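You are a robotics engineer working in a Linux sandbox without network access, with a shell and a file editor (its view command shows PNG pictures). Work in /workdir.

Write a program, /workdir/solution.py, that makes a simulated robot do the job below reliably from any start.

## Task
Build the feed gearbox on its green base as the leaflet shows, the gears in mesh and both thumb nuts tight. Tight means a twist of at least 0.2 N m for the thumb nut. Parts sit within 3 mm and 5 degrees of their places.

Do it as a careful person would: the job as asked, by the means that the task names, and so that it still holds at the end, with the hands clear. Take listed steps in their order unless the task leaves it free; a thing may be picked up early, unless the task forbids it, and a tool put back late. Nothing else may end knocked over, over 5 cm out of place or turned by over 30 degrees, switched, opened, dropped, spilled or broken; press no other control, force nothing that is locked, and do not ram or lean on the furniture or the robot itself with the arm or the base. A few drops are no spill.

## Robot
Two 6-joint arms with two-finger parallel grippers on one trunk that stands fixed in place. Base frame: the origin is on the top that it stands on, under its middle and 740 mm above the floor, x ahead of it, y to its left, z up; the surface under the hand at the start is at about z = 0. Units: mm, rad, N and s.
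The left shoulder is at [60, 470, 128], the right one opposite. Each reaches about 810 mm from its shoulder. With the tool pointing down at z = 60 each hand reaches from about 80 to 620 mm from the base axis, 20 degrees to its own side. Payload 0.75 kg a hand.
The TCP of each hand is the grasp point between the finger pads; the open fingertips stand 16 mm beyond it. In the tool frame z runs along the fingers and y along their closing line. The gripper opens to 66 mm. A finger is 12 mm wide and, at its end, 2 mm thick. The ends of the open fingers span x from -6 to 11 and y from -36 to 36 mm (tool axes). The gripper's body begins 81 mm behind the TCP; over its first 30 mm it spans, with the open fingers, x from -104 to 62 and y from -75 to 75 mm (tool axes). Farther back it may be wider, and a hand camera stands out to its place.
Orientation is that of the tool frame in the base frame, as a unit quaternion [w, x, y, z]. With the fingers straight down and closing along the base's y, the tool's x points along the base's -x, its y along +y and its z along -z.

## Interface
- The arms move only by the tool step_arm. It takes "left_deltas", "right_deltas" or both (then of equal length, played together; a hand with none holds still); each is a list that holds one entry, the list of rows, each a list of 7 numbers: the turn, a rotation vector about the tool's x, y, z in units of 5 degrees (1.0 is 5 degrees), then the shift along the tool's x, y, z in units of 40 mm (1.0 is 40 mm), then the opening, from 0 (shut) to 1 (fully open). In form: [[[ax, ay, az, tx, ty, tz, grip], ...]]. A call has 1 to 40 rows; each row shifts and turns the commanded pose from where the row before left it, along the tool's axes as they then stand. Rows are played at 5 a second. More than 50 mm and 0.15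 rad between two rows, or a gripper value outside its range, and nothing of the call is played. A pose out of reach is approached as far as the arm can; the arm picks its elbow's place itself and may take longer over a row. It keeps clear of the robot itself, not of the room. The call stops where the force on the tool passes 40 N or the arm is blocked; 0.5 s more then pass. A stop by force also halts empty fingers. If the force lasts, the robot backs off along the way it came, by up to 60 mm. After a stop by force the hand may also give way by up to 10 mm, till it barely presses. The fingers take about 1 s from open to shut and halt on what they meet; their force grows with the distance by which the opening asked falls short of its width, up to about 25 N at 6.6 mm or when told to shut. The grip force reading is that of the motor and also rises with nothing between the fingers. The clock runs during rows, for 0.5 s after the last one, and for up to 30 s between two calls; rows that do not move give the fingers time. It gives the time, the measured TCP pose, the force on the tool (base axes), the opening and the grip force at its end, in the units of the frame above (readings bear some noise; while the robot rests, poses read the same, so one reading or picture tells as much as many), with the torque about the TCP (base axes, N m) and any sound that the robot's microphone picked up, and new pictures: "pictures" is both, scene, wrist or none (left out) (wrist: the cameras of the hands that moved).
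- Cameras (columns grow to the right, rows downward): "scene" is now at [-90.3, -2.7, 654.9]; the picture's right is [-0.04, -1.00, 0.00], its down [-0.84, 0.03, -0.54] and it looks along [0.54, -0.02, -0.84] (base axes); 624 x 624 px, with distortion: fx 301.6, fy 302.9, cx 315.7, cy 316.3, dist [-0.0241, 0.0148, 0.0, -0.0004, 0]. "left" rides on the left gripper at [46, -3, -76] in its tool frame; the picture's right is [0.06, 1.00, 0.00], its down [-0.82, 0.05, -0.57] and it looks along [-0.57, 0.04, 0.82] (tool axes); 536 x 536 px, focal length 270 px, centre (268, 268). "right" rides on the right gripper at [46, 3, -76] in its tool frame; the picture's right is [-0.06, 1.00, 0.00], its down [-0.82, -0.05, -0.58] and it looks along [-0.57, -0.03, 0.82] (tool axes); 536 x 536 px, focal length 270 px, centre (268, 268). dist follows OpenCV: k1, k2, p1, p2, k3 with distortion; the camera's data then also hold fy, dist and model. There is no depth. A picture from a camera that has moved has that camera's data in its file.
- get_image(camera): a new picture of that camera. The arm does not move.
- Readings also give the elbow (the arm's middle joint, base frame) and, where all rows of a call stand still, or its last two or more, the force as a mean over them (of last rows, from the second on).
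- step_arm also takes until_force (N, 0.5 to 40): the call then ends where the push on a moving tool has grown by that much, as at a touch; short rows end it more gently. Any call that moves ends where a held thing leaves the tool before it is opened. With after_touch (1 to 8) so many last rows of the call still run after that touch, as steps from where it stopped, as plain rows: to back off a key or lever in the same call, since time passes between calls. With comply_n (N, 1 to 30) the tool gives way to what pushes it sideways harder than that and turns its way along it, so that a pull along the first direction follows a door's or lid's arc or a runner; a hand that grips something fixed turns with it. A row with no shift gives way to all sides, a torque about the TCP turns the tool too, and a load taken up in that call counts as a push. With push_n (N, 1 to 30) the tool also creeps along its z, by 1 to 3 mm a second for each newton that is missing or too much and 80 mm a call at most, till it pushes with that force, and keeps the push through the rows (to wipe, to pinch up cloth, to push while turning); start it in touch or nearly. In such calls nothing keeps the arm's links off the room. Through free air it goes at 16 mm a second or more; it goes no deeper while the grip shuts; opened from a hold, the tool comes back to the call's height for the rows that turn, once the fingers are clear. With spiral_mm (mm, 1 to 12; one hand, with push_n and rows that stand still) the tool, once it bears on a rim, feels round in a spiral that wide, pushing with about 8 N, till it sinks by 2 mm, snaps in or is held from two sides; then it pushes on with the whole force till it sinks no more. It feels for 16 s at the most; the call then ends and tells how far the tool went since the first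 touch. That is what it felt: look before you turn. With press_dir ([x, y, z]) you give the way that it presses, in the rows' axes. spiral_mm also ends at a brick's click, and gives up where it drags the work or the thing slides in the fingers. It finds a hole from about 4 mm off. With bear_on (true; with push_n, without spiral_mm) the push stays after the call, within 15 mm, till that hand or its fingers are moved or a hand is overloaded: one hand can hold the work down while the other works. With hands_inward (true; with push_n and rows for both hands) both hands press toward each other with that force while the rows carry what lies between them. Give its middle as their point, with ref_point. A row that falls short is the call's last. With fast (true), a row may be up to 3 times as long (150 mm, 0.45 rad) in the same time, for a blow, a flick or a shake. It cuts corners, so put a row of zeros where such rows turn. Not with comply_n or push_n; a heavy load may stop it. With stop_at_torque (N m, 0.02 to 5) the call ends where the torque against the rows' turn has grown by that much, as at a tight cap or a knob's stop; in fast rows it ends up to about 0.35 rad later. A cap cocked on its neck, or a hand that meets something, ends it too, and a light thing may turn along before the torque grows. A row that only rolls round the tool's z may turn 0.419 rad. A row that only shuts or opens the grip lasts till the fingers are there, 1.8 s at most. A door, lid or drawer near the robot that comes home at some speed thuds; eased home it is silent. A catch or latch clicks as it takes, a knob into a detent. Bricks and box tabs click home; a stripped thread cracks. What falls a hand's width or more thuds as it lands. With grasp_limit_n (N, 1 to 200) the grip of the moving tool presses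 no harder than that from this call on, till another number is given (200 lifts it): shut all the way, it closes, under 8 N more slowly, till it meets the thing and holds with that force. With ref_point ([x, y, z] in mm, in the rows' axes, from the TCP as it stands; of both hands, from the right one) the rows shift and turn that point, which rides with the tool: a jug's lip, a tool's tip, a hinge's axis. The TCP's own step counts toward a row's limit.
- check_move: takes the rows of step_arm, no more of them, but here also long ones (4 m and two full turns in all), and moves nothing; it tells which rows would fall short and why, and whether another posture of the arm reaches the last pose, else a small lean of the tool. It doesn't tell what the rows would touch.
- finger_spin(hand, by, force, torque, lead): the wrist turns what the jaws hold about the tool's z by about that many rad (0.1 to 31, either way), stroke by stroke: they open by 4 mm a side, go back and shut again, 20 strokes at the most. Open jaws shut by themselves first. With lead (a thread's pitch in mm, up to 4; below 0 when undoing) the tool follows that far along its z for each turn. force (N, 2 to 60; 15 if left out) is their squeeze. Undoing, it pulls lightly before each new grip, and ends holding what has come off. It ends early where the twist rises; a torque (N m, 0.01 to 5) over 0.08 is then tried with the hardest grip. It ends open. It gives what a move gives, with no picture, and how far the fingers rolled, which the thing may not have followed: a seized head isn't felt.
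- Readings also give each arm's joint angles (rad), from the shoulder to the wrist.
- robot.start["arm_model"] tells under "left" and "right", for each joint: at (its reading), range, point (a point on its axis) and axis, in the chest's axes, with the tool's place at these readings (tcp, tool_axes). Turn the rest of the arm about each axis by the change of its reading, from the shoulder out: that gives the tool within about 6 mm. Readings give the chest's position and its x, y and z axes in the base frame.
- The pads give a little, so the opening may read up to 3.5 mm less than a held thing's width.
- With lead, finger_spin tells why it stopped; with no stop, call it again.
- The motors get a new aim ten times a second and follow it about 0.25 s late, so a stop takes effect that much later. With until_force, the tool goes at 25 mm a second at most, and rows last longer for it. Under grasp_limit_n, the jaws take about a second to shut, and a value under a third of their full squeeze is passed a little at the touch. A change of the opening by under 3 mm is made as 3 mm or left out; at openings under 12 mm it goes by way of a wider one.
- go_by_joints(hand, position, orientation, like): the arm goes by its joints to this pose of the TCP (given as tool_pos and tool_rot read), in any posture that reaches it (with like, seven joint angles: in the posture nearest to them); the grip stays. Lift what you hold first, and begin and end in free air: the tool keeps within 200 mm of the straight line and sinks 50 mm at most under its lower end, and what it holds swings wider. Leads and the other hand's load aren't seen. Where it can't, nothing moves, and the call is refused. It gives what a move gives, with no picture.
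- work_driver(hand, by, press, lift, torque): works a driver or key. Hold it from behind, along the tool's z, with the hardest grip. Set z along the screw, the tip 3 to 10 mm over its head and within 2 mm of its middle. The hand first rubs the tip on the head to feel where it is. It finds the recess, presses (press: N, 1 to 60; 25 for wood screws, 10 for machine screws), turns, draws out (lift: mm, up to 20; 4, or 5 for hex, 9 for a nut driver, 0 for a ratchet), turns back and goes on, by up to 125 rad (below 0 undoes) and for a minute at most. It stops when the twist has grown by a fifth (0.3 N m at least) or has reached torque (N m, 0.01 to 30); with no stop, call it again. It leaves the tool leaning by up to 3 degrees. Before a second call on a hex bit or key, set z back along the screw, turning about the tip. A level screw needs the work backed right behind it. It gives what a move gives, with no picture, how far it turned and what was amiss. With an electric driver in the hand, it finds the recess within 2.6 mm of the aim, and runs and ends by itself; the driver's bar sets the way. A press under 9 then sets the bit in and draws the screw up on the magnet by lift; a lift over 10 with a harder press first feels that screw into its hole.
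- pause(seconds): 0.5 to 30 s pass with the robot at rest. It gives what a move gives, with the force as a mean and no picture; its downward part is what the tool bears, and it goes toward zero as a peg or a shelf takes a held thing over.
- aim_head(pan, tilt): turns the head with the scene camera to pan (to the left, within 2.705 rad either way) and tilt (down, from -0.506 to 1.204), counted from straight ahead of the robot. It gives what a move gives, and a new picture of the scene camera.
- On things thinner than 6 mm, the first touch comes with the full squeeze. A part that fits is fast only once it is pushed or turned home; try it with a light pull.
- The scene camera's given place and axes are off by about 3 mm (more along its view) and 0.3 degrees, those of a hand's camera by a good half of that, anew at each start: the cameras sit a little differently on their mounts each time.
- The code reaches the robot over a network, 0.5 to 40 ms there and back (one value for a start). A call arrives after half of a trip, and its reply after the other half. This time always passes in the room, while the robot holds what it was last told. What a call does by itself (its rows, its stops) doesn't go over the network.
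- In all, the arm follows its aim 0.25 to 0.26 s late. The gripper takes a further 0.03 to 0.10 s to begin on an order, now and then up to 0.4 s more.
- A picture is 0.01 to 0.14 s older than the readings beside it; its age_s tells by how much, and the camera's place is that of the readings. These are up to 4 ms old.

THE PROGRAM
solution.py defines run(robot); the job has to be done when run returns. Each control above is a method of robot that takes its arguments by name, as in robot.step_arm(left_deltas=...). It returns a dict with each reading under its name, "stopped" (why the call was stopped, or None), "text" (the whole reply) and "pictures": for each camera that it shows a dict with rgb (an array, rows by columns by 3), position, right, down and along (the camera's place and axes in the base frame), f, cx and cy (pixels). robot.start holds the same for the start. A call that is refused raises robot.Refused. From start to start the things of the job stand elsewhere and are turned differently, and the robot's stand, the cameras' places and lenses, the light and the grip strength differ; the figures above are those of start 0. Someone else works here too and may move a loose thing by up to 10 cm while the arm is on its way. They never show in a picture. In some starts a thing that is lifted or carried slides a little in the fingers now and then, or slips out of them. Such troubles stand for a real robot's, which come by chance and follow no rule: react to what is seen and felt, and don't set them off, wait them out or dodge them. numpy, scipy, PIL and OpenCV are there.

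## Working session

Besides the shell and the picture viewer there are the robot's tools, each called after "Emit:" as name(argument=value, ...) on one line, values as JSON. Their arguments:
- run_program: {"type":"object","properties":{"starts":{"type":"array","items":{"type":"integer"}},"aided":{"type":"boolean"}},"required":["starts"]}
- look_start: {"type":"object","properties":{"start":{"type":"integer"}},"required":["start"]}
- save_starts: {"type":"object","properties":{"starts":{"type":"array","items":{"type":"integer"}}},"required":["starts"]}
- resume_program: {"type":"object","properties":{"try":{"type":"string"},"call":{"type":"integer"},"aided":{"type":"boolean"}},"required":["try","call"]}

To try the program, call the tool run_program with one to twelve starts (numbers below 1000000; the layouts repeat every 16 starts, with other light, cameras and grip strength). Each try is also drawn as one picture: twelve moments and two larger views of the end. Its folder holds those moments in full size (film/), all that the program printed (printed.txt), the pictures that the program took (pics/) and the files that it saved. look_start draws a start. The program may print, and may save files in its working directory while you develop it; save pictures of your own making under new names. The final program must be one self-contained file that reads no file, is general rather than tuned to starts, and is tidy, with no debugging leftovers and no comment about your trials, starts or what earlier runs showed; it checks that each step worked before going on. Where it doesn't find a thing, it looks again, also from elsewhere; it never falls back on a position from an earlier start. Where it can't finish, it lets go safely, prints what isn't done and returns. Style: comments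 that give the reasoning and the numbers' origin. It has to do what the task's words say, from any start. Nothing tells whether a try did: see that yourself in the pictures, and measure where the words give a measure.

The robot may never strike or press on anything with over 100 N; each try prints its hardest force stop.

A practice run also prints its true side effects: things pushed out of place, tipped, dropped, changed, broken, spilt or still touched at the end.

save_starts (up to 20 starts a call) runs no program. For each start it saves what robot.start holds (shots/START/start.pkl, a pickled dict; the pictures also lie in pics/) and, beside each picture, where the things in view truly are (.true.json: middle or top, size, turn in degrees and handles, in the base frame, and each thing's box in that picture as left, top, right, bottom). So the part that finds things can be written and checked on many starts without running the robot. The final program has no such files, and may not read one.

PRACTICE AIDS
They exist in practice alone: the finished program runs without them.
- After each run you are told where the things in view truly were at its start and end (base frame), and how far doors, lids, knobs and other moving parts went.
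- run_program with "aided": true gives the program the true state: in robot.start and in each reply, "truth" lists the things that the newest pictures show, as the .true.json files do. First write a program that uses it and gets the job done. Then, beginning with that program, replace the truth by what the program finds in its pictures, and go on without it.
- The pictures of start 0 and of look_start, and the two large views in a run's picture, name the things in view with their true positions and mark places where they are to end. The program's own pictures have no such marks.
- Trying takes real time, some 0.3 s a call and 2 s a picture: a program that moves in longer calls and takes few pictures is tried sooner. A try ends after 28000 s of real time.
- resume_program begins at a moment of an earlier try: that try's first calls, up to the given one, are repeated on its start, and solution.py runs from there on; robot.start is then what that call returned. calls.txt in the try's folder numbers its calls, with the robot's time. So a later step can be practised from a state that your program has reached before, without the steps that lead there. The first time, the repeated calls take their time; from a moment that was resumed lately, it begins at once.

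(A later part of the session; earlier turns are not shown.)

```bash
cd /workdir; wc -l src/*.py; cat src/p1_geometry.py src/p2_vision.py
```

```text
  230 src/p1_geometry.py
  171 src/p2_vision.py
   58 src/p3_parts.py
  315 src/p4_arm.py
   79 src/p5_room.py
  123 src/p6_survey.py
  178 src/p7_bench.py
   85 src/p8_grips.py
  168 src/p9_handling.py
  286 src/pa_build.py
 1693 total
import itertools

import cv2
import numpy as np
from scipy import ndimage
from scipy.optimize import least_squares
from scipy.spatial.transform import Rotation

# ======================================================================================
# Poses: 4 x 4 matrices in mm. A small change is six numbers: shift, then rotation vector.
# ======================================================================================

DEG = np.pi / 180
UP = np.array([0.0, 0.0, 1.0])


def turn(vector):
    return cv2.Rodrigues(np.asarray(vector, float))[0]


def turn_vector(matrix):
    return Rotation.from_matrix(matrix).as_rotvec()


def pose(position=(0, 0, 0), axes=None):
    result = np.eye(4)
    result[:3, 3] = position
    if axes is not None:
        result[:3, :3] = axes
    return result


def upright(position, yaw=0.0):
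    return pose(position, turn([0, 0, yaw]))


def inverse(frame):
    return pose(-frame[:3, :3].T @ frame[:3, 3], frame[:3, :3].T)


def carry(frame, points):
    return np.asarray(points, float) @ frame[:3, :3].T + frame[:3, 3]


def shifted(frame, shift):
    return pose(frame[:3, 3] + shift, frame[:3, :3])


def changed(frame, change, pivot=None):
    """The frame after a small change, which turns it about the pivot (its origin if none)."""
    pivot = frame[:3, 3] if pivot is None else pivot
    spin = turn(change[3:])
    return pose(pivot + spin @ (frame[:3, 3] - pivot) + change[:3], spin @ frame[:3, :3])


def change_between(start, end, pivot=None):
    pivot = start[:3, 3] if pivot is None else pivot
    spin = end[:3, :3] @ start[:3, :3].T
    return np.r_[end[:3, 3] - pivot - spin @ (start[:3, 3] - pivot), turn_vector(spin)]


def square_axes(matrix):
    """The rotation nearest to a matrix whose entries were rounded."""
    left, _, right = np.linalg.svd(np.asarray(matrix, float))
    return left @ right


def unit(vector):
    return vector / np.maximum(np.linalg.norm(vector, axis=-1, keepdims=True), 1e-9)


def swing(start, end):
    """The shortest rotation that takes one direction to another."""
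    axis = np.cross(unit(start), unit(end))
    return turn(unit(axis) * np.arctan2(np.linalg.norm(axis), unit(start) @ unit(end)))


def yaw_of(frame):
    return np.arctan2(frame[1, 0], frame[0, 0])


def lean_of(frame):
    return np.arccos(np.clip(frame[2, 2], -1, 1))


def wrap(angle, period=2 * np.pi):
    return (angle + period / 2) % period - period / 2


def heading(angle):
    return np.array([np.cos(angle), np.sin(angle), 0.0])


def hand_axes(yaw, tilt=0.0):
    """Fingers down, the hand camera looking along the yaw, the fingertips tilted that way."""
    return turn([0, 0, yaw]) @ turn([0, -tilt, 0]) @ np.diag([-1.0, 1.0, -1.0])


def spread(shift, angle, axes=None):
    """Covariance of a small change from its standard deviations (mm, degrees) along axes."""
    sigma = np.r_[np.broadcast_to(shift, 3), np.broadcast_to(angle, 3) * DEG]
    both = np.kron(np.eye(2), np.eye(3) if axes is None else axes)
    return both @ np.diag(sigma ** 2) @ both.T


# ======================================================================================
# Shapes: the edges that a camera sees of a thing, and the solids that hide or obstruct.
# Each stands on z = 0 of its own frame. Sizes were measured in hand-camera pictures.
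# ======================================================================================

class Shape:
    def __init__(self, teeth=0):
        self.points = np.zeros((0, 3))
        self.tangents = np.zeros((0, 3))
        self.barrels = []   # x, y, radius, bottom, top: their outline depends on the view
        self.rounds = []    # x, y, core radius, outer radius, bottom, top
        self.boxes = []     # x, y, half length in x, in y, bottom, top
        self.teeth = teeth

    def edge(self, points, tangents):
        self.points = np.vstack([self.points, points])
        self.tangents = np.vstack([self.tangents, unit(np.asarray(tangents, float))])
        return self

    def line(self, start, end, step=4.0):
        start, end = np.array(start, float), np.array(end, float)
        count = max(1, round(np.linalg.norm(end - start) / step))
        along = (np.arange(count)[:, None] + 0.5) / count
        return self.edge(start + along * (end - start), np.tile(end - start, (count, 1)))

    def ring(self, radius, z, x=0.0, y=0.0, first=0.0, sweep=2 * np.pi, step=1.6):
        count = max(2, round(radius * sweep / step))
        angle = first + (np.arange(count) + 0.5) * sweep / count
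        cos, sin = np.cos(angle), np.sin(angle)
        return self.edge(np.c_[x + radius * cos, y + radius * sin, np.full(count, z)],
                         np.c_[-sin, cos, np.zeros(count)])

    def barrel(self, radius, bottom, top, x=0.0, y=0.0):
        self.barrels.append((x, y, radius, bottom, top))
        self.rounds.append((x, y, radius, radius, bottom, top))
        return self

    def cylinder(self, radius, bottom, top, x=0.0, y=0.0):
        return self.barrel(radius, bottom, top, x, y).ring(radius, top, x, y).ring(radius, bottom, x, y)

    def outline(self, half_x, half_y, corner, z, step=4.0):
        """A rectangle with round corners."""
        x, y = half_x - corner, half_y - corner
        for k, (side_x, side_y) in enumerate([(1, 1), (-1, 1), (-1, -1), (1, -1)]):
            self.ring(corner, z, side_x * x, side_y * y, k * np.pi / 2, np.pi / 2, 3.0)
        for side in (-1, 1):
            self.line([side * half_x, -y, z], [side * half_x, y, z], step)
            self.line([-x, side * half_y, z], [x, side * half_y, z], step)
        return self

    def box(self, half_x, half_y, bottom, top, x=0.0, y=0.0):
        self.boxes.append((x, y, half_x, half_y, bottom, top))
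        return self

    def wheel(self, teeth, bottom, top, first=0.0):
        """A spur wheel of module 2, so that its pitch radius in mm equals its number of teeth."""
        flank = np.array([[teeth - 2.3, 1.35, top], [teeth - 0.3, 1.5, top], [teeth + 1.9, 0.5, top]])
        for k in range(teeth):
            angle = first + 2 * np.pi * k / teeth
            for side in (1, -1):
                corners = flank * [1, side, 1] @ turn([0, 0, angle]).T
                self.edge((corners[1:] + corners[:-1]) / 2, corners[1:] - corners[:-1])
            self.ring(teeth - 2.6, top, first=angle + 0.7 * np.pi / teeth, sweep=0.6 * np.pi / teeth)
        self.rounds.append((0, 0, teeth - 2.5, teeth + 2, bottom, top))
        return self

    def edges(self, eye):
        """Points and tangents of all edges, for a camera at this place in the shape's frame."""
        points, tangents = [self.points], [self.tangents]
        for x, y, radius, bottom, top in self.barrels:
            distance = np.hypot(eye[0] - x, eye[1] - y)
            if distance < 1.3 * radius:
                continue
            count = max(2, round((top - bottom) * distance / np.linalg.norm(eye - [x, y, top]) / 1.6))
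            heights = bottom + (top - bottom) * (np.arange(count)[:, None] + 0.5) / count
            for side in (-1, 1):
                angle = np.arctan2(eye[1] - y, eye[0] - x) + side * np.arccos(radius / distance)
                points.append([x, y, 0] + radius * heading(angle) + heights * UP)
                tangents.append(np.tile(UP, (count, 1)))
        return np.vstack(points), np.vstack(tangents)

    def hides(self, points, eye, margin):
        """Which points the solids hide from the eye. The margin widens them; a shape that is
        tested against its own edges gets a negative one, and then teeth do not count."""
        ray = eye - points
        ray[np.abs(ray) < 1e-6] = 1e-6
        hidden = np.zeros(len(points), bool)

        def span(axis, low, high):
            ends = (np.array([[low], [high]]) - points[:, axis]) / ray[:, axis]
            return np.maximum(ends.min(0), 0), np.minimum(ends.max(0), 1)

        for x, y, core, outer, bottom, top in self.rounds:
            enter, leave = span(2, bottom + 0.3, top - 0.3)
            offset, flat = points[:, :2] - [x, y], ray[:, :2]
            nearest = np.clip(-(offset * flat).sum(1) / (flat ** 2).sum(1), enter, leave)
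            miss = np.linalg.norm(offset + nearest[:, None] * flat, axis=1)
            hidden |= (enter < leave) & (miss < (core if margin < 0 else outer) + margin)
        for x, y, half_x, half_y, bottom, top in self.boxes:
            spans = np.array([span(0, x - half_x - margin, x + half_x + margin),
                              span(1, y - half_y - margin, y + half_y + margin),
                              span(2, bottom + 0.3, top - 0.3)])
            hidden |= spans[:, 0].max(0) < spans[:, 1].min(0)
        return hidden

    def corners(self):
        """Points round the top and bottom of every solid."""
        rims = [[x, y, z] + outer * heading(angle) for x, y, _, outer, *levels in self.rounds
                for z in levels for angle in np.arange(12) * np.pi / 6]
        sides = [[x + along * half_x, y + side * half_y, z] for x, y, half_x, half_y, *levels in self.boxes
                 for z in levels for side in (-1, 0, 1) for along in np.linspace(-1, 1, 15)]
        return np.array(rims + sides)

    def distance(self, points):
        """Distance from each point to the nearest solid, negative inside."""
        nearest = np.full(len(points), np.inf)
        for solid, is_round in [(s, True) for s in self.rounds] + [(s, False) for s in self.boxes]:
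            x, y, first, second, bottom, top = solid
            offset = points[:, :2] - [x, y]
            sideways = (np.linalg.norm(offset, axis=1, keepdims=True) - second if is_round
                        else np.abs(offset) - [first, second])
            beyond = np.c_[sideways, np.abs(points[:, 2] - (bottom + top) / 2) - (top - bottom) / 2]
            nearest = np.minimum(nearest, np.linalg.norm(np.maximum(beyond, 0), axis=1)
                                 + np.minimum(beyond.max(1), 0))
        return nearest

# ======================================================================================
# Pictures: a shape is found by sliding its projected edges over the picture, and then
# measured by moving its pose until those edges lie on the picture's.
# ======================================================================================

class View:
    """A picture with the pose of its camera."""

    def __init__(self, picture, camera=None):
        self.picture = picture
        self.rgb = np.asarray(picture["rgb"])[..., :3].astype(np.float32)
        self.size = np.array(self.rgb.shape[1::-1])
        self.focal = np.array([picture["f"], picture.get("fy") or picture["f"]])
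        self.centre = np.array([picture["cx"], picture["cy"]]) - 0.5
        self.dist = picture.get("dist")
        self.camera = camera if camera is not None else pose(
            picture["position"], square_axes(np.transpose([picture[k] for k in ("right", "down", "along")])))
        self.blind = np.zeros(self.rgb.shape[:2], bool)
        # The root evens out the contrast of dark and bright parts; the scale undoes exposure.
        level = np.sqrt(self.rgb * (150 / max(np.percentile(self.rgb.max(2), 80), 30)) + 8)
        red, green, blue = cv2.split(cv2.GaussianBlur(level, (0, 0), 0.8))
        self.layers = cv2.merge([(red + green + blue) / 3, 1.5 * (red - green), green - blue])
        across, down = (cv2.Sobel(self.layers, cv2.CV_32F, k, 1 - k, scale=1 / 8) for k in (1, 0))
        xx, yy, xy = (across ** 2).sum(2), (down ** 2).sum(2), (across * down).sum(2)
        # Gradients under `faint` are grain and wood figure. Above it only their direction
        # counts, stored as cosine and sine of twice the angle, as the sign is not known.
        self.faint = 0.08 + 1.5 * np.sqrt(np.percentile(xx + yy, 40))
        self.directions = cv2.merge([xx - yy, 2 * xy]) / (xx + yy + self.faint ** 2)[..., None]

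    def project(self, points):
        local = carry(inverse(self.camera), points)
        flat = local[..., :2] / np.maximum(local[..., 2:], 1.0)
        if self.dist is not None:
            k1, k2, p1, p2, k3 = self.dist
            x, y = flat[..., 0], flat[..., 1]
            r2 = np.minimum(x * x + y * y, 4.0)
            radial = 1 + r2 * (k1 + r2 * (k2 + r2 * k3))
            flat = np.stack([x * radial + 2 * p1 * x * y + p2 * (r2 + 2 * x * x),
                             y * radial + 2 * p2 * x * y + p1 * (r2 + 2 * y * y)], -1)
        return flat * self.focal + self.centre

    def on_level(self, pixels, z):
        """Where the rays of these pixels meet the level z."""
        flat = (np.asarray(pixels, float) - self.centre) / self.focal
        if self.dist is not None:
            flat = cv2.undistortPoints(flat.reshape(-1, 1, 2), np.eye(3),
                                       np.array(self.dist, float)).reshape(flat.shape)
        rays = np.concatenate([flat, np.ones_like(flat[..., :1])], -1) @ self.camera[:3, :3].T
        return self.camera[:3, 3] + rays * (z - self.camera[2, 3]) / np.minimum(rays[..., 2:], -1e-3)

    def shows(self, pixels):
        inside = ((pixels > 4) & (pixels < self.size - 5)).all(-1)
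        index = np.clip(np.round(pixels), 0, self.size - 1).astype(int)
        return inside & ~self.blind[index[..., 1], index[..., 0]]

    def sample(self, image, pixels):
        grid = np.asarray(pixels, np.float32).reshape(len(pixels), -1, 2)
        values = cv2.remap(image, grid, None, cv2.INTER_LINEAR, borderMode=cv2.BORDER_REPLICATE)
        return values.reshape(np.shape(pixels)[:-1] + image.shape[2:])

    def visible_edges(self, shape, frame, others=(), masked=True):
        """The shape's edges in sight, in its own frame. `others` are (shape, pose) pairs."""
        eye = self.camera[:3, 3]
        points, tangents = shape.edges(carry(inverse(frame), eye))
        keep = ~shape.hides(points, carry(inverse(frame), eye), -0.4)
        world = carry(frame, points)
        for other, place in others:
            keep &= ~other.hides(carry(inverse(place), world), carry(inverse(place), eye), 1.0)
        if masked:
            keep &= self.shows(self.project(world))
        return points[keep], tangents[keep]

    def normals(self, frame, points, tangents):
        pixels = self.project(carry(frame, points))
        along = unit(self.project(carry(frame, points + 0.1 * tangents)) - pixels)
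        return pixels, np.c_[along[:, 1], -along[:, 0]]

    def agreement(self, frame, points, tangents):
        """How well these edges are borne out: 1 where all are sharp, about 0 on clutter."""
        if len(points) < 8:
            return 0.0
        pixels, normals = self.normals(frame, points, tangents)
        return float((self.sample(self.directions, pixels) * doubled(normals)).sum(1).mean())

    def slide(self, shape, frame, reach, others=()):
        """The best level shift of the pose within `reach` mm, as (agreement, pose)."""
        points, tangents = self.visible_edges(shape, frame, others, masked=False)
        if len(points) < 8:
            return 0.0, frame
        anchor = carry(frame, points.mean(0))
        span = int(np.clip(reach * self.focal[0] / np.linalg.norm(anchor - self.camera[:3, 3]), 1, 70))
        pixels, normals = self.normals(frame, points, tangents)
        field, seen = self.padded_field()
        total, count = np.zeros((2, 2 * span + 1, 2 * span + 1), np.float32)
        inside = ((pixels > -span) & (pixels < self.size + span - 1)).all(1)
        corners = np.round(pixels[inside]).astype(int) + 140 - span
        for (x, y), (cos, sin) in zip(corners, doubled(normals[inside]).astype(np.float32)):
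            window = np.s_[y:y + 2 * span + 1, x:x + 2 * span + 1]
            total += cos * field[0][window] + sin * field[1][window]
            count += seen[window]
        # A thing that is mostly out of sight must not win on a few lucky edges.
        total /= np.maximum(count, 0.5 * len(points))
        y, x = np.unravel_index(total.argmax(), total.shape)
        found = self.on_level(self.project(anchor) + [x - span, y - span], anchor[2])
        return float(total[y, x]), shifted(frame, found - anchor)

    def padded_field(self):
        if not hasattr(self, "field"):
            soft = cv2.GaussianBlur(self.directions, (0, 0), 0.8) * ~self.blind[..., None]
            self.field = ([np.pad(soft[..., k], 140) for k in (0, 1)],
                          np.pad((~self.blind).astype(np.float32), 140))
        return self.field

    def nearest_edges(self, pixels, normals, reach):
        """Offset along each normal to the most likely edge, and how clear that edge is."""
        steps = np.arange(-np.ceil(reach) - 1.5, np.ceil(reach) + 1.6, 0.5)
        values = self.sample(self.layers, pixels[:, None] + steps[:, None] * normals[:, None])
        slope = np.linalg.norm(values[:, 4:] - values[:, :-4], axis=2) / 2
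        steps = steps[3:-3]
        before, peak, after = slope[:, :-2], slope[:, 1:-1], slope[:, 2:]
        clear = peak / (peak + 1.5 * self.faint) * ((peak >= before) & (peak > after))
        best = (clear * np.exp(-0.7 * (steps / reach) ** 2)).argmax(1)
        before, peak, after, clear = (a[np.arange(len(best)), best] for a in (before, peak, after, clear))
        fraction = 0.25 * (before - after) / np.minimum(before - 2 * peak + after, -1e-6)
        offsets = steps[best] + np.clip(fraction, -0.25, 0.25)
        aligned = (self.sample(self.directions, pixels + offsets[:, None] * normals) * doubled(normals)).sum(1)
        return offsets, (clear > 0) * np.clip(aligned, 0, 1)

    def fit(self, shape, start, doubt, others=(), expected=None, pivot=None, reaches=(4, 3, 2, 1.5, 1.5)):
        """Refines a pose. `doubt` is the covariance of the expected pose, about the pivot."""
        expected = start if expected is None else expected
        pivot = expected[:3, 3] if pivot is None else pivot
        stiffness = np.linalg.inv(doubt)
        frame, weight = start, np.zeros((6, 6))
        for reach in reaches:
            points, tangents = self.visible_edges(shape, frame, others)
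            if len(points) < 8:
                return Sighting(frame, 0.0, 0, weight)
            pixels, normals = self.normals(frame, points, tangents)
            offsets, trust = self.nearest_edges(pixels, normals, reach)
            world = carry(frame, points)
            slopes = np.stack([((self.project(world + 0.01 * axis) - pixels) * normals).sum(1) / 0.01
                               for axis in np.eye(3)], 1)
            slopes = np.c_[slopes, np.cross(world - pivot, slopes)]
            away, change = change_between(expected, frame, pivot), np.zeros(6)
            for _ in range(3):
                # Neighbouring samples share their errors, so each counts as good to 0.7 px only.
                weights = trust / (1 + ((offsets - slopes @ change) / (0.3 * reach)) ** 2) / 0.7 ** 2
                weight = slopes.T @ (weights[:, None] * slopes)
                change = np.linalg.solve(weight + stiffness, slopes.T @ (weights * offsets) - stiffness @ away)
            frame = changed(frame, change, pivot)
        return Sighting(frame, self.agreement(frame, points, tangents), len(points), weight)

    def locate(self, shape, expected, doubt, reach, yaws=(0.0,), others=(), reaches=(4, 3, 2, 1.5, 1.5)):
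        """Searches within `reach` mm of the expected pose, turned by each yaw, and measures."""
        turned = [expected @ upright([0, 0, 0], yaw) for yaw in yaws]
        slid = sorted(((*self.slide(shape, frame, reach, others), frame) for frame in turned), key=lambda s: -s[0])
        return max((self.fit(shape, start, doubt, others, frame, start[:3, 3], reaches)
                    for _, start, frame in slid[:3]), key=lambda sighting: sighting.score)


class Sighting:
    """A measured pose, the agreement of its edges, their number and their information matrix."""

    def __init__(self, frame, score, count, weight):
        self.pose, self.score, self.count, self.weight = frame, score, count, weight


def doubled(normals):
    return np.c_[normals[:, 0] ** 2 - normals[:, 1] ** 2, 2 * normals[:, 0] * normals[:, 1]]
```

```bash
cd /workdir; cat src/p3_parts.py src/p4_arm.py
```

```text
# The holes for the shafts lie one centre distance apart, which is the sum of the pitch radii
# (26 + 14 mm) and 0.3 mm of backlash; the posts stand farther out on the same line.
HOLE_PITCH, POST_PITCH = 40.3, 92.0
BASE_TOP, POST_TOP, STUD_TOP = 22.0, 49.4, 69.0
BORE = 6.3
REST_TOP, RACK_TOP, BOARD_TOP = 20.0, 20.0, 10.0
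# The rack holds the shafts in one row, 16 mm deep, and the bushes stand in another.
SLOTS = [(kind, (x, y, z)) for kind, y, z in [("shaft", 32, 4), ("bush", -32, RACK_TOP)] for x in (-56, 0, 56)]
LABEL = np.array([[x, -39.0, BASE_TOP] for x in (-20, 0, 20)])


def base_shape():
    shape = Shape().outline(109.7, 44.75, 10.3, BASE_TOP).box(110, 45, 0, BASE_TOP)
    for x in (-HOLE_PITCH, 0, HOLE_PITCH):
        shape.ring(BORE, BASE_TOP, x, step=1.2)
    for x in (-POST_PITCH, POST_PITCH):
        shape.cylinder(8.9, BASE_TOP, POST_TOP, x).barrel(3.8, POST_TOP, STUD_TOP - 1, x).ring(2.8, STUD_TOP, x)
    for y in (-43.2, -35.1):
        shape.line([-34.3, y, BASE_TOP], [34.3, y, BASE_TOP])
    return shape


def plate_shape():
    shape = Shape().outline(107, 17.7, 6.6, 10).box(107, 18, 0, 10)
    for x, radius in [(-POST_PITCH, 4.3), (-HOLE_PITCH, 9), (0, 9), (HOLE_PITCH, 9), (POST_PITCH, 4.3)]:
        shape.ring(radius, 10, x, step=1.2)
    return shape


def leaflet_shape():
    """A card 420 mm wide and 265 mm high that leans back from its front edge on the x axis."""
    shape = Shape().line([-210, 0, 1], [210, 0, 1], 8)
    for x in (-210, 210):
        shape.line([x, 0, 1], [x, 100, 197], 8)
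    for bottom in range(0, 265, 25):
        front = 0.51 * (bottom + 25)
        shape.box(210, (195 - front) / 2, bottom, min(bottom + 25, 270), y=(195 + front) / 2)
    return shape


SHAPES = {
    "base": base_shape(),
    "plate": plate_shape(),
    "shaft": Shape().barrel(6, 0, 66.8).ring(4.8, 68, step=0.8).ring(6, 66.8, step=1.0).ring(6, 1.8, step=1.0),
    "double gear": Shape(26).wheel(26, 0, 12, np.pi / 26).wheel(14, 14, 26).ring(BORE, 26, step=1.0),
    "pinion": Shape(14).wheel(14, 0, 12).barrel(10, 12, 26).ring(10, 26).ring(BORE, 26, step=1.0),
    "output gear": Shape(26).wheel(26, 0, 12, np.pi / 26).ring(BORE, 12, step=1.0),
    "collar": Shape().cylinder(9.6, 0, 14).ring(BORE, 14, step=1.0),
    "bush": Shape().cylinder(11.55, 10, 20).barrel(8.5, 0, 10).ring(BORE, 20, step=1.0),
    "nut": Shape().cylinder(13.35, 5.5, 17).barrel(8, 0, 5.5).ring(4.25, 17, step=1.0),
    "rack": Shape().outline(85, 60, 4, 20).box(85, 60, 0, 20),
    "board": Shape().outline(105, 75, 4, 10).box(105, 75, 0, 10),
    "rest": Shape().box(80, 28, 0, 20),
    "leaflet": leaflet_shape(),
    "pole": Shape().barrel(58, 0, 45).barrel(45, 45, 130, -5).barrel(40, 130, 260, -35).barrel(40, 260, 400, -65),
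    "foot": Shape().barrel(108, 0, 20).barrel(70, 20, 170).box(90, 70, 0, 70, x=-110),
}


# ======================================================================================
# The hand, in the tool frame. A finger's points give y from the face of its pad outward;
# they were measured in the hand camera's pictures, the body is that of the data sheet.
# ======================================================================================

FULL_GAP = 66.0
TIP = np.array([2.5, 0.0, 16.0])    # the middle between the fingertips
FINGER_EDGES = np.array([[(5.5, -0.06, 16), (-1, -0.06, 16)], [(-2.71, 0.26, 12.6), (-21.73, 5.58, -39.4)],
                         [(9.09, 2.54, 12.6), (16.19, 20.14, -24.4)]])
FINGER_OUTLINE = np.array([(7.5, 2, 16), (7.5, 0, 16), (-2, 0, 16), (-22, 5.6, -40), (-30, 7.5, -62),
                           (-30, 90, -62), (30, 60, -50), (16.2, 20.1, -24.4)])


def both_fingers(points, gap):
    return [(points + [0, gap / 2, 0]) * [1, side, 1] for side in (1, -1)]


def finger_shape(gap):
    shape = Shape()
    for start, end in np.vstack(both_fingers(FINGER_EDGES, gap)):
        shape.line(start, end, 1.5)
    return shape


def hand_points(gap):
    """Points on the fingers, the body with its camera and the wrist, and the room each needs:
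    little at the fingertips, which are set with care, and more where the points lie wide apart."""
    finger = [(x, y, 16 - h) for h in (0, 5, 11, 18, 27, 38, 52, 66, 82)
              for x in np.linspace(-3 - 0.36 * h, 8 + 0.3 * h, 3 + h // 30) for y in (0.09 * h, 2 + 0.48 * h)]
    body = [(x, y, z) for x in np.linspace(-104, 62, 9) for y in np.linspace(-75, 75, 7) for z in (-81, -111)
            if z == -81 or abs(y) == 75 or x in (-104, 62)]
    camera = [(x, y, -68) for x in (40, 66) for y in (-20, 0, 20)]
    wrist = [(55 * np.cos(a), 55 * np.sin(a), z) for a in np.arange(8) * np.pi / 4 for z in (-150, -190, -235)]
    points = np.vstack(both_fingers(np.array(finger), gap) + [body, camera, wrist])
    return points, np.interp(points[:, 2], [-68, -50, 16], [8, 3, 1])


# ======================================================================================
# An arm: where it truly is for what it reads, and how to bring it to a true pose.
# ======================================================================================

JOINTS = [0, 1, 3, 4, 5, 6]         # the readings list a seventh joint that never moves


class Arm:
    # Errors that are calibrated, with their expected sizes: the joints' zeros (rad), their
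    # bending under gravity (rad per N m), the foot's place and the camera's mount (mm, rad).
    ZEROS, BENDS, FOOT, MOUNT = np.s_[:6], np.s_[6:12], np.s_[12:15], np.s_[15:]
    SIZES = np.r_[[2.5 * DEG] * 6, [0.003] * 6, 5, 5, 1.5, [2.0] * 3, [0.2 * DEG] * 3]

    def __init__(self, robot, side):
        self.robot, self.side = robot, side
        model, chest = robot.start["arm_model"][side], np.array(robot.start["chest position"])
        self.zero = np.array(model["at"])[JOINTS]
        self.limits = np.array(model["range"])[JOINTS].T
        self.origins = np.array(model["point"])[JOINTS] + chest
        self.axes = unit(np.array(model["axis"])[JOINTS])
        self.rest = pose(model["tcp"] + chest, square_axes(np.transpose(model["tool_axes"])))
        self.shoulder = self.origins[1]
        # What a radian of turn about the tool's z does to the joints: the arms are mirror images.
        self.roll = np.r_[np.zeros(5), np.sign(self.axes[5] @ self.rest[:3, 2])]
        self.mount = pose([46, -3 if side == "left" else 3, -76],
                          (inverse(self.rest) @ View(robot.start["pictures"][side]).camera)[:3, :3])
        self.usual, self.sizes = np.zeros(len(self.SIZES)), self.SIZES.copy()
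        self.errors = self.usual.copy()
        self.sightings = []
        self.opening = FULL_GAP
        self.slack = self.lead = self.aim = np.zeros(6)
        # The thing in the fingers, and its pose in the tool frame: as last seen, and as it was taken.
        self.part = self.hold = self.first_hold = None
        self.note(robot.start)
        self.guess_command()

    # ---------------------------------------------------------------- kinematics

    def chain(self, angles):
        """Tool poses, and the joints' origins and axes, for one set of angles or many."""
        turns = np.asarray(angles) - self.zero
        frame = np.broadcast_to(np.eye(4), turns.shape[:-1] + (4, 4))
        origins, axes = [], []
        for k, (origin, axis) in enumerate(zip(self.origins, self.axes)):
            origins.append(frame[..., :3, :3] @ origin + frame[..., :3, 3])
            axes.append(frame[..., :3, :3] @ axis)
            twist = np.zeros((4, 4))
            twist[:3, :3], twist[:3, 3] = np.cross(np.eye(3), axis), np.cross(origin, axis)
            angle = turns[..., k, None, None]
            frame = frame @ (np.eye(4) + np.sin(angle) * twist + (1 - np.cos(angle)) * (twist @ twist))
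        return frame @ self.rest, np.stack(origins, -2), np.stack(axes, -2)

    def jacobian(self, angles):
        tool, origins, axes = self.chain(angles)
        return tool, np.concatenate([np.cross(axes, tool[..., None, :3, 3] - origins), axes], -1).swapaxes(-1, -2)

    def solve(self, targets, guess=None):
        """Joint angles for tool poses, elbow up, and whether they get there."""
        if guess is None:
            # Waist toward the target, a middle reach, and the roll that gives the target's yaw.
            waist = self.bearing(targets[..., :3, 3]) - self.bearing(self.rest[:3, 3])
            yaw = np.arctan2(-targets[..., 0, 1], targets[..., 1, 1])
            guess = np.tile([0, 0.4, 1.2, 0, 1.4, 0], waist.shape + (1,))
            guess[..., 0] = self.zero[0] + waist * self.axes[0, 2]
            guess[..., 5] = wrap(self.zero[5] + (yaw - waist) * self.axes[5, 2])
        angles = np.array(np.broadcast_to(guess, targets.shape[:-2] + (6,)))
        scale = np.array([1, 1, 1, 200, 200, 200])
        for _ in range(20):
            tool, slopes = self.jacobian(angles)
            spin = np.cross(tool[..., :3, :3], targets[..., :3, :3], axis=-2).sum(-1) / 2
            miss = np.concatenate([targets[..., :3, 3] - tool[..., :3, 3], spin], -1) * scale
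            if np.abs(miss).max() < 0.005:
                break
            slopes = (slopes * scale[:, None]).swapaxes(-1, -2)
            step = np.linalg.solve(slopes @ slopes.swapaxes(-1, -2) + 25 * np.eye(6), slopes @ miss[..., None])[..., 0]
            angles += step / np.maximum(np.abs(step).max(-1, keepdims=True) / 0.4, 1)
        return angles, np.abs(miss).max(-1) < 0.5

    def bearing(self, points):
        return np.arctan2(points[..., 1] - self.shoulder[1], points[..., 0] - self.shoulder[0])

    def loads(self, angles):
        """Gravity's torque on each joint (N m), from rough masses at elbow, wrist and hand."""
        tool, origins, axes = self.chain(angles)
        hand = tool[..., :3, 3] - 100 * tool[..., :3, 2]
        torque = np.zeros(np.shape(angles))
        for place, newtons, joints in [(origins[..., 2, :], 8, 2), (origins[..., 4, :], 7, 4), (hand, 8, 6)]:
            torque[..., :joints] -= newtons / 1000 * np.cross(axes, place[..., None, :] - origins)[..., :joints, 2]
        return torque

    # ---------------------------------------------------------------- calibration

    def true_tool(self, angles, errors=None):
        errors = self.errors if errors is None else errors
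        tool = self.chain(angles + errors[self.ZEROS] + errors[self.BENDS] * self.loads(angles))[0]
        tool[..., :3, 3] += errors[self.FOOT]
        return tool

    def true_mount(self, errors=None):
        return changed(self.mount, (self.errors if errors is None else errors)[self.MOUNT])

    def angles_for(self, targets, guess=None):
        """What the joints have to read for the tool to be truly at these poses."""
        targets = np.array(targets)
        targets[..., :3, 3] -= self.errors[self.FOOT]
        angles, reached = self.solve(targets, guess)
        return angles - self.errors[self.ZEROS] - self.errors[self.BENDS] * self.loads(angles), reached

    @property
    def tool(self):
        return self.true_tool(self.angles)

    def learn(self, view, sighting, frame, doubt):
        """Refits the errors, with a new sighting of a thing whose pose is known within `doubt`."""
        lever = np.eye(6)
        lever[:3, 3:] = np.cross(np.eye(3), view.camera[:3, 3] - sighting.pose[:3, 3])
        # Play in the gears leaves about 0.4 mm and 0.1 degrees that no calibration explains.
        covariance = np.linalg.inv(sighting.weight + 1e-3 * np.eye(6)) + doubt + lever @ spread(0.4, 0.1) @ lever.T
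        self.sightings.append((self.angles, inverse(view.camera) @ sighting.pose, frame,
                               np.linalg.inv(np.linalg.cholesky(covariance))))
        self.refit()

    def refit(self):
        angles, seen, known, whiten = (np.array(column) for column in zip(*self.sightings))

        def misfit(scaled):
            errors = self.usual + scaled * self.sizes
            found = self.true_tool(angles, errors) @ self.true_mount(errors) @ seen
            miss = np.c_[found[:, :3, 3] - known[:, :3, 3],
                         turn_vector(found[:, :3, :3] @ known[:, :3, :3].swapaxes(1, 2))]
            return np.r_[scaled, (whiten @ miss[..., None]).ravel()]

        start = (self.errors - self.usual) / self.sizes
        self.errors = self.usual + self.sizes * least_squares(misfit, start, loss="soft_l1", f_scale=3).x

    def set_mount(self, change):
        self.usual[self.MOUNT], self.sizes[self.MOUNT] = change, np.r_[[0.4] * 3, [0.15 * DEG] * 3]
        self.refit()

    def check_mount(self, view):
        """Where this picture of the open fingers puts the camera in the tool frame."""
        fingers = View(view.picture, self.mount)
        found = fingers.fit(finger_shape(self.gap), np.eye(4), spread(2.0, 0.17), pivot=self.mount[:3, 3],
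                            reaches=(8, 6, 4, 3, 2, 1.5))
        return change_between(self.mount, inverse(found.pose) @ self.mount), found.score

    # ---------------------------------------------------------------- moving

    def note(self, reply):
        self.reply = reply
        w, x, y, z = reply[self.side + "_tool_rot"]
        read = pose(reply[self.side + "_tool_pos"], Rotation.from_quat([x, y, z, w]).as_matrix())
        # The pose is read more finely than the joints, so the angles are worked back from it.
        self.angles = self.solve(read, np.array(reply[self.side + "_joint angles"])[JOINTS])[0]
        self.gap = reply[self.side + "_finger_gap"]
        return reply

    def guess_command(self):
        """After a stop or a push the commanded pose is not told: it lies above the reading by
        the sag of the soft joints, which is 2 mrad for each N m of gravity."""
        self.command = self.chain(self.angles - 0.002 * self.loads(self.angles) + self.slack)[0]

    def play(self, commands, **options):
        """Sends commanded poses as rows, 40 to a call, until they are done or stopped."""
        for first in range(0, len(commands), 40):
            rows = []
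            for command in commands[first:first + 40]:
                step = inverse(self.command) @ command
                rows.append([*(turn_vector(step[:3, :3]) / (5 * DEG)).tolist(), *(step[:3, 3] / 40).tolist(),
                             float(self.opening / FULL_GAP)])
                self.command = command
            last = first + 40 >= len(commands)
            call = options if last else {k: v for k, v in options.items() if k != "pictures"}
            reply = self.note(self.robot.step_arm(**{self.side + "_deltas": [rows]}, **call))
            if reply["stopped"] or "push_n" in options:
                self.guess_command()
            if self.part and self.gap < GRIPS[self.part.kind][0] - 6:
                raise Trouble(f"the {self.part.kind} slipped out of the fingers")
            if reply["stopped"]:
                if options.keys() & {"until_force", "stop_at_torque", "push_n"}:
                    break
                raise Trouble(f"the {self.side} arm was {reply['stopped']}")
        return reply

    def grip(self, opening, **options):
        self.opening = min(opening, FULL_GAP)
        return self.play([self.command], **options)

    def dead_band(self, angles):
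        """How far each joint's command has to lead it to overcome its friction (rad)."""
        reach = np.hypot(*(self.chain(angles)[0][:2, 3] - self.shoulder[:2]))
        return np.array([4.5, 1.5 + 0.019 * reach, 7.5, 2, 2, 4]) / 1000

    def settle(self):
        """Takes the present readings as the aim, and what the command leads them by as the sag."""
        self.aim = self.angles
        self.lead = self.solve(self.command, self.angles)[0] - self.angles - self.slack

    def follow(self, path, rest=1, touching=False, **options):
        """Moves the joints through these readings. The command keeps its lead against gravity,
        and crosses a joint's dead band where that joint turns back. A hand that is touching
        something goes on from its last aim, so that its push does not build up from call to call."""
        if not touching:
            self.settle()
        commands = []
        for angles in path:
            band = self.dead_band(angles)
            self.slack = np.clip(self.slack + 15 * (angles - self.aim), -band, band)
            commands.append(self.chain(angles + self.lead + self.slack)[0])
            self.aim = angles
        return self.play(self.in_steps(commands) + commands[-1:] * rest, **options)

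    def in_steps(self, commands):
        """Divides what is too long for a row (50 mm, 0.15 rad)."""
        result = [self.command]
        for command in commands:
            start, change = result[-1], change_between(result[-1], command)
            count = int(max(np.linalg.norm(change[:3]) / 48, np.linalg.norm(change[3:]) / 0.145)) + 1
            result += [changed(start, change * (k + 1) / count) for k in range(count)]
        return result[1:]

    def line(self, target, step=25.0, start=None):
        """Readings along a straight line to a true pose, `step` mm a row."""
        start = self.angles if start is None else start
        first = self.true_tool(start)
        change = change_between(first, target)
        count = int(max(np.linalg.norm(change[:3]), 300 * np.linalg.norm(change[3:])) / step) + 1
        return self.angles_for([changed(first, change * (k + 1) / count) for k in range(count)], start)[0]

    def lift(self, height, **options):
        """Straight up, or where the arm would have to stretch for that, drawing in as it rises."""
        inward = unit((self.shoulder - self.tool[:3, 3]) * [1, 1, 0])
        for share in (0, 0.3, 0.7):
            target = shifted(self.tool, height * (UP + share * inward))
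            if self.angles_for(target, self.angles)[1]:
                return self.follow(self.line(target, 8), **options)

    def miss(self, target, point=TIP):
        """The change that would bring the tool to a true pose, at this point of the tool."""
        return change_between(self.tool, target, carry(self.tool, point))

    def come_down(self, target, heights, point=TIP, within=1.0, **options):
        """Lowers the tool onto a true pose by way of these heights. The joints keep turning the
        same way, so that each step takes out what friction left over from the one before."""
        for height in heights:
            self.follow(self.line(shifted(target, height * UP), 8), **options)
        for _ in range(4):
            miss = self.miss(target, point)
            if np.hypot(*miss[:2]) < within and abs(miss[2]) < 1.5 * within:
                break
            # Each move lands with a fresh scatter of its own, so a full correction would overshoot.
            self.follow(self.line(changed(self.tool, 0.75 * miss, carry(self.tool, point)), 8), **options)

    def arc(self, start, end):
        """Readings for a sweep by the joints, with the height changing evenly."""
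        first, last = self.true_tool(start), self.true_tool(end)
        count = int(max(np.linalg.norm(last[:3, 3] - first[:3, 3]) / 36, np.abs(end - start).max() / 0.125)) + 1
        share = np.arange(1, count + 1) / count
        angles = start + share[:, None] * (end - start)
        tools = self.true_tool(angles)
        tools[:, 2, 3] = first[2, 3] + share * (last[2, 3] - first[2, 3])
        level, reached = self.angles_for(tools, angles)
        return np.where(reached[:, None], level, angles)

    def look(self):
        """The hand camera's picture, taken with the last move if there is one."""
        picture = (self.reply.get("pictures") or {}).get(self.side)
        if picture is None or self.reply is self.robot.start:
            picture = self.robot.get_image(camera=self.side)["pictures"][self.side]
        view = View(picture, self.true_mount())
        blind = np.zeros(view.blind.shape, np.uint8)
        cv2.fillPoly(blind, [view.project(outline).astype(np.int32)
                             for outline in both_fingers(FINGER_OUTLINE, self.gap)], 1)
        view.blind = cv2.dilate(blind, np.ones((7, 7), np.uint8)) > 0
        view.camera = self.tool @ view.camera
        return view
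```

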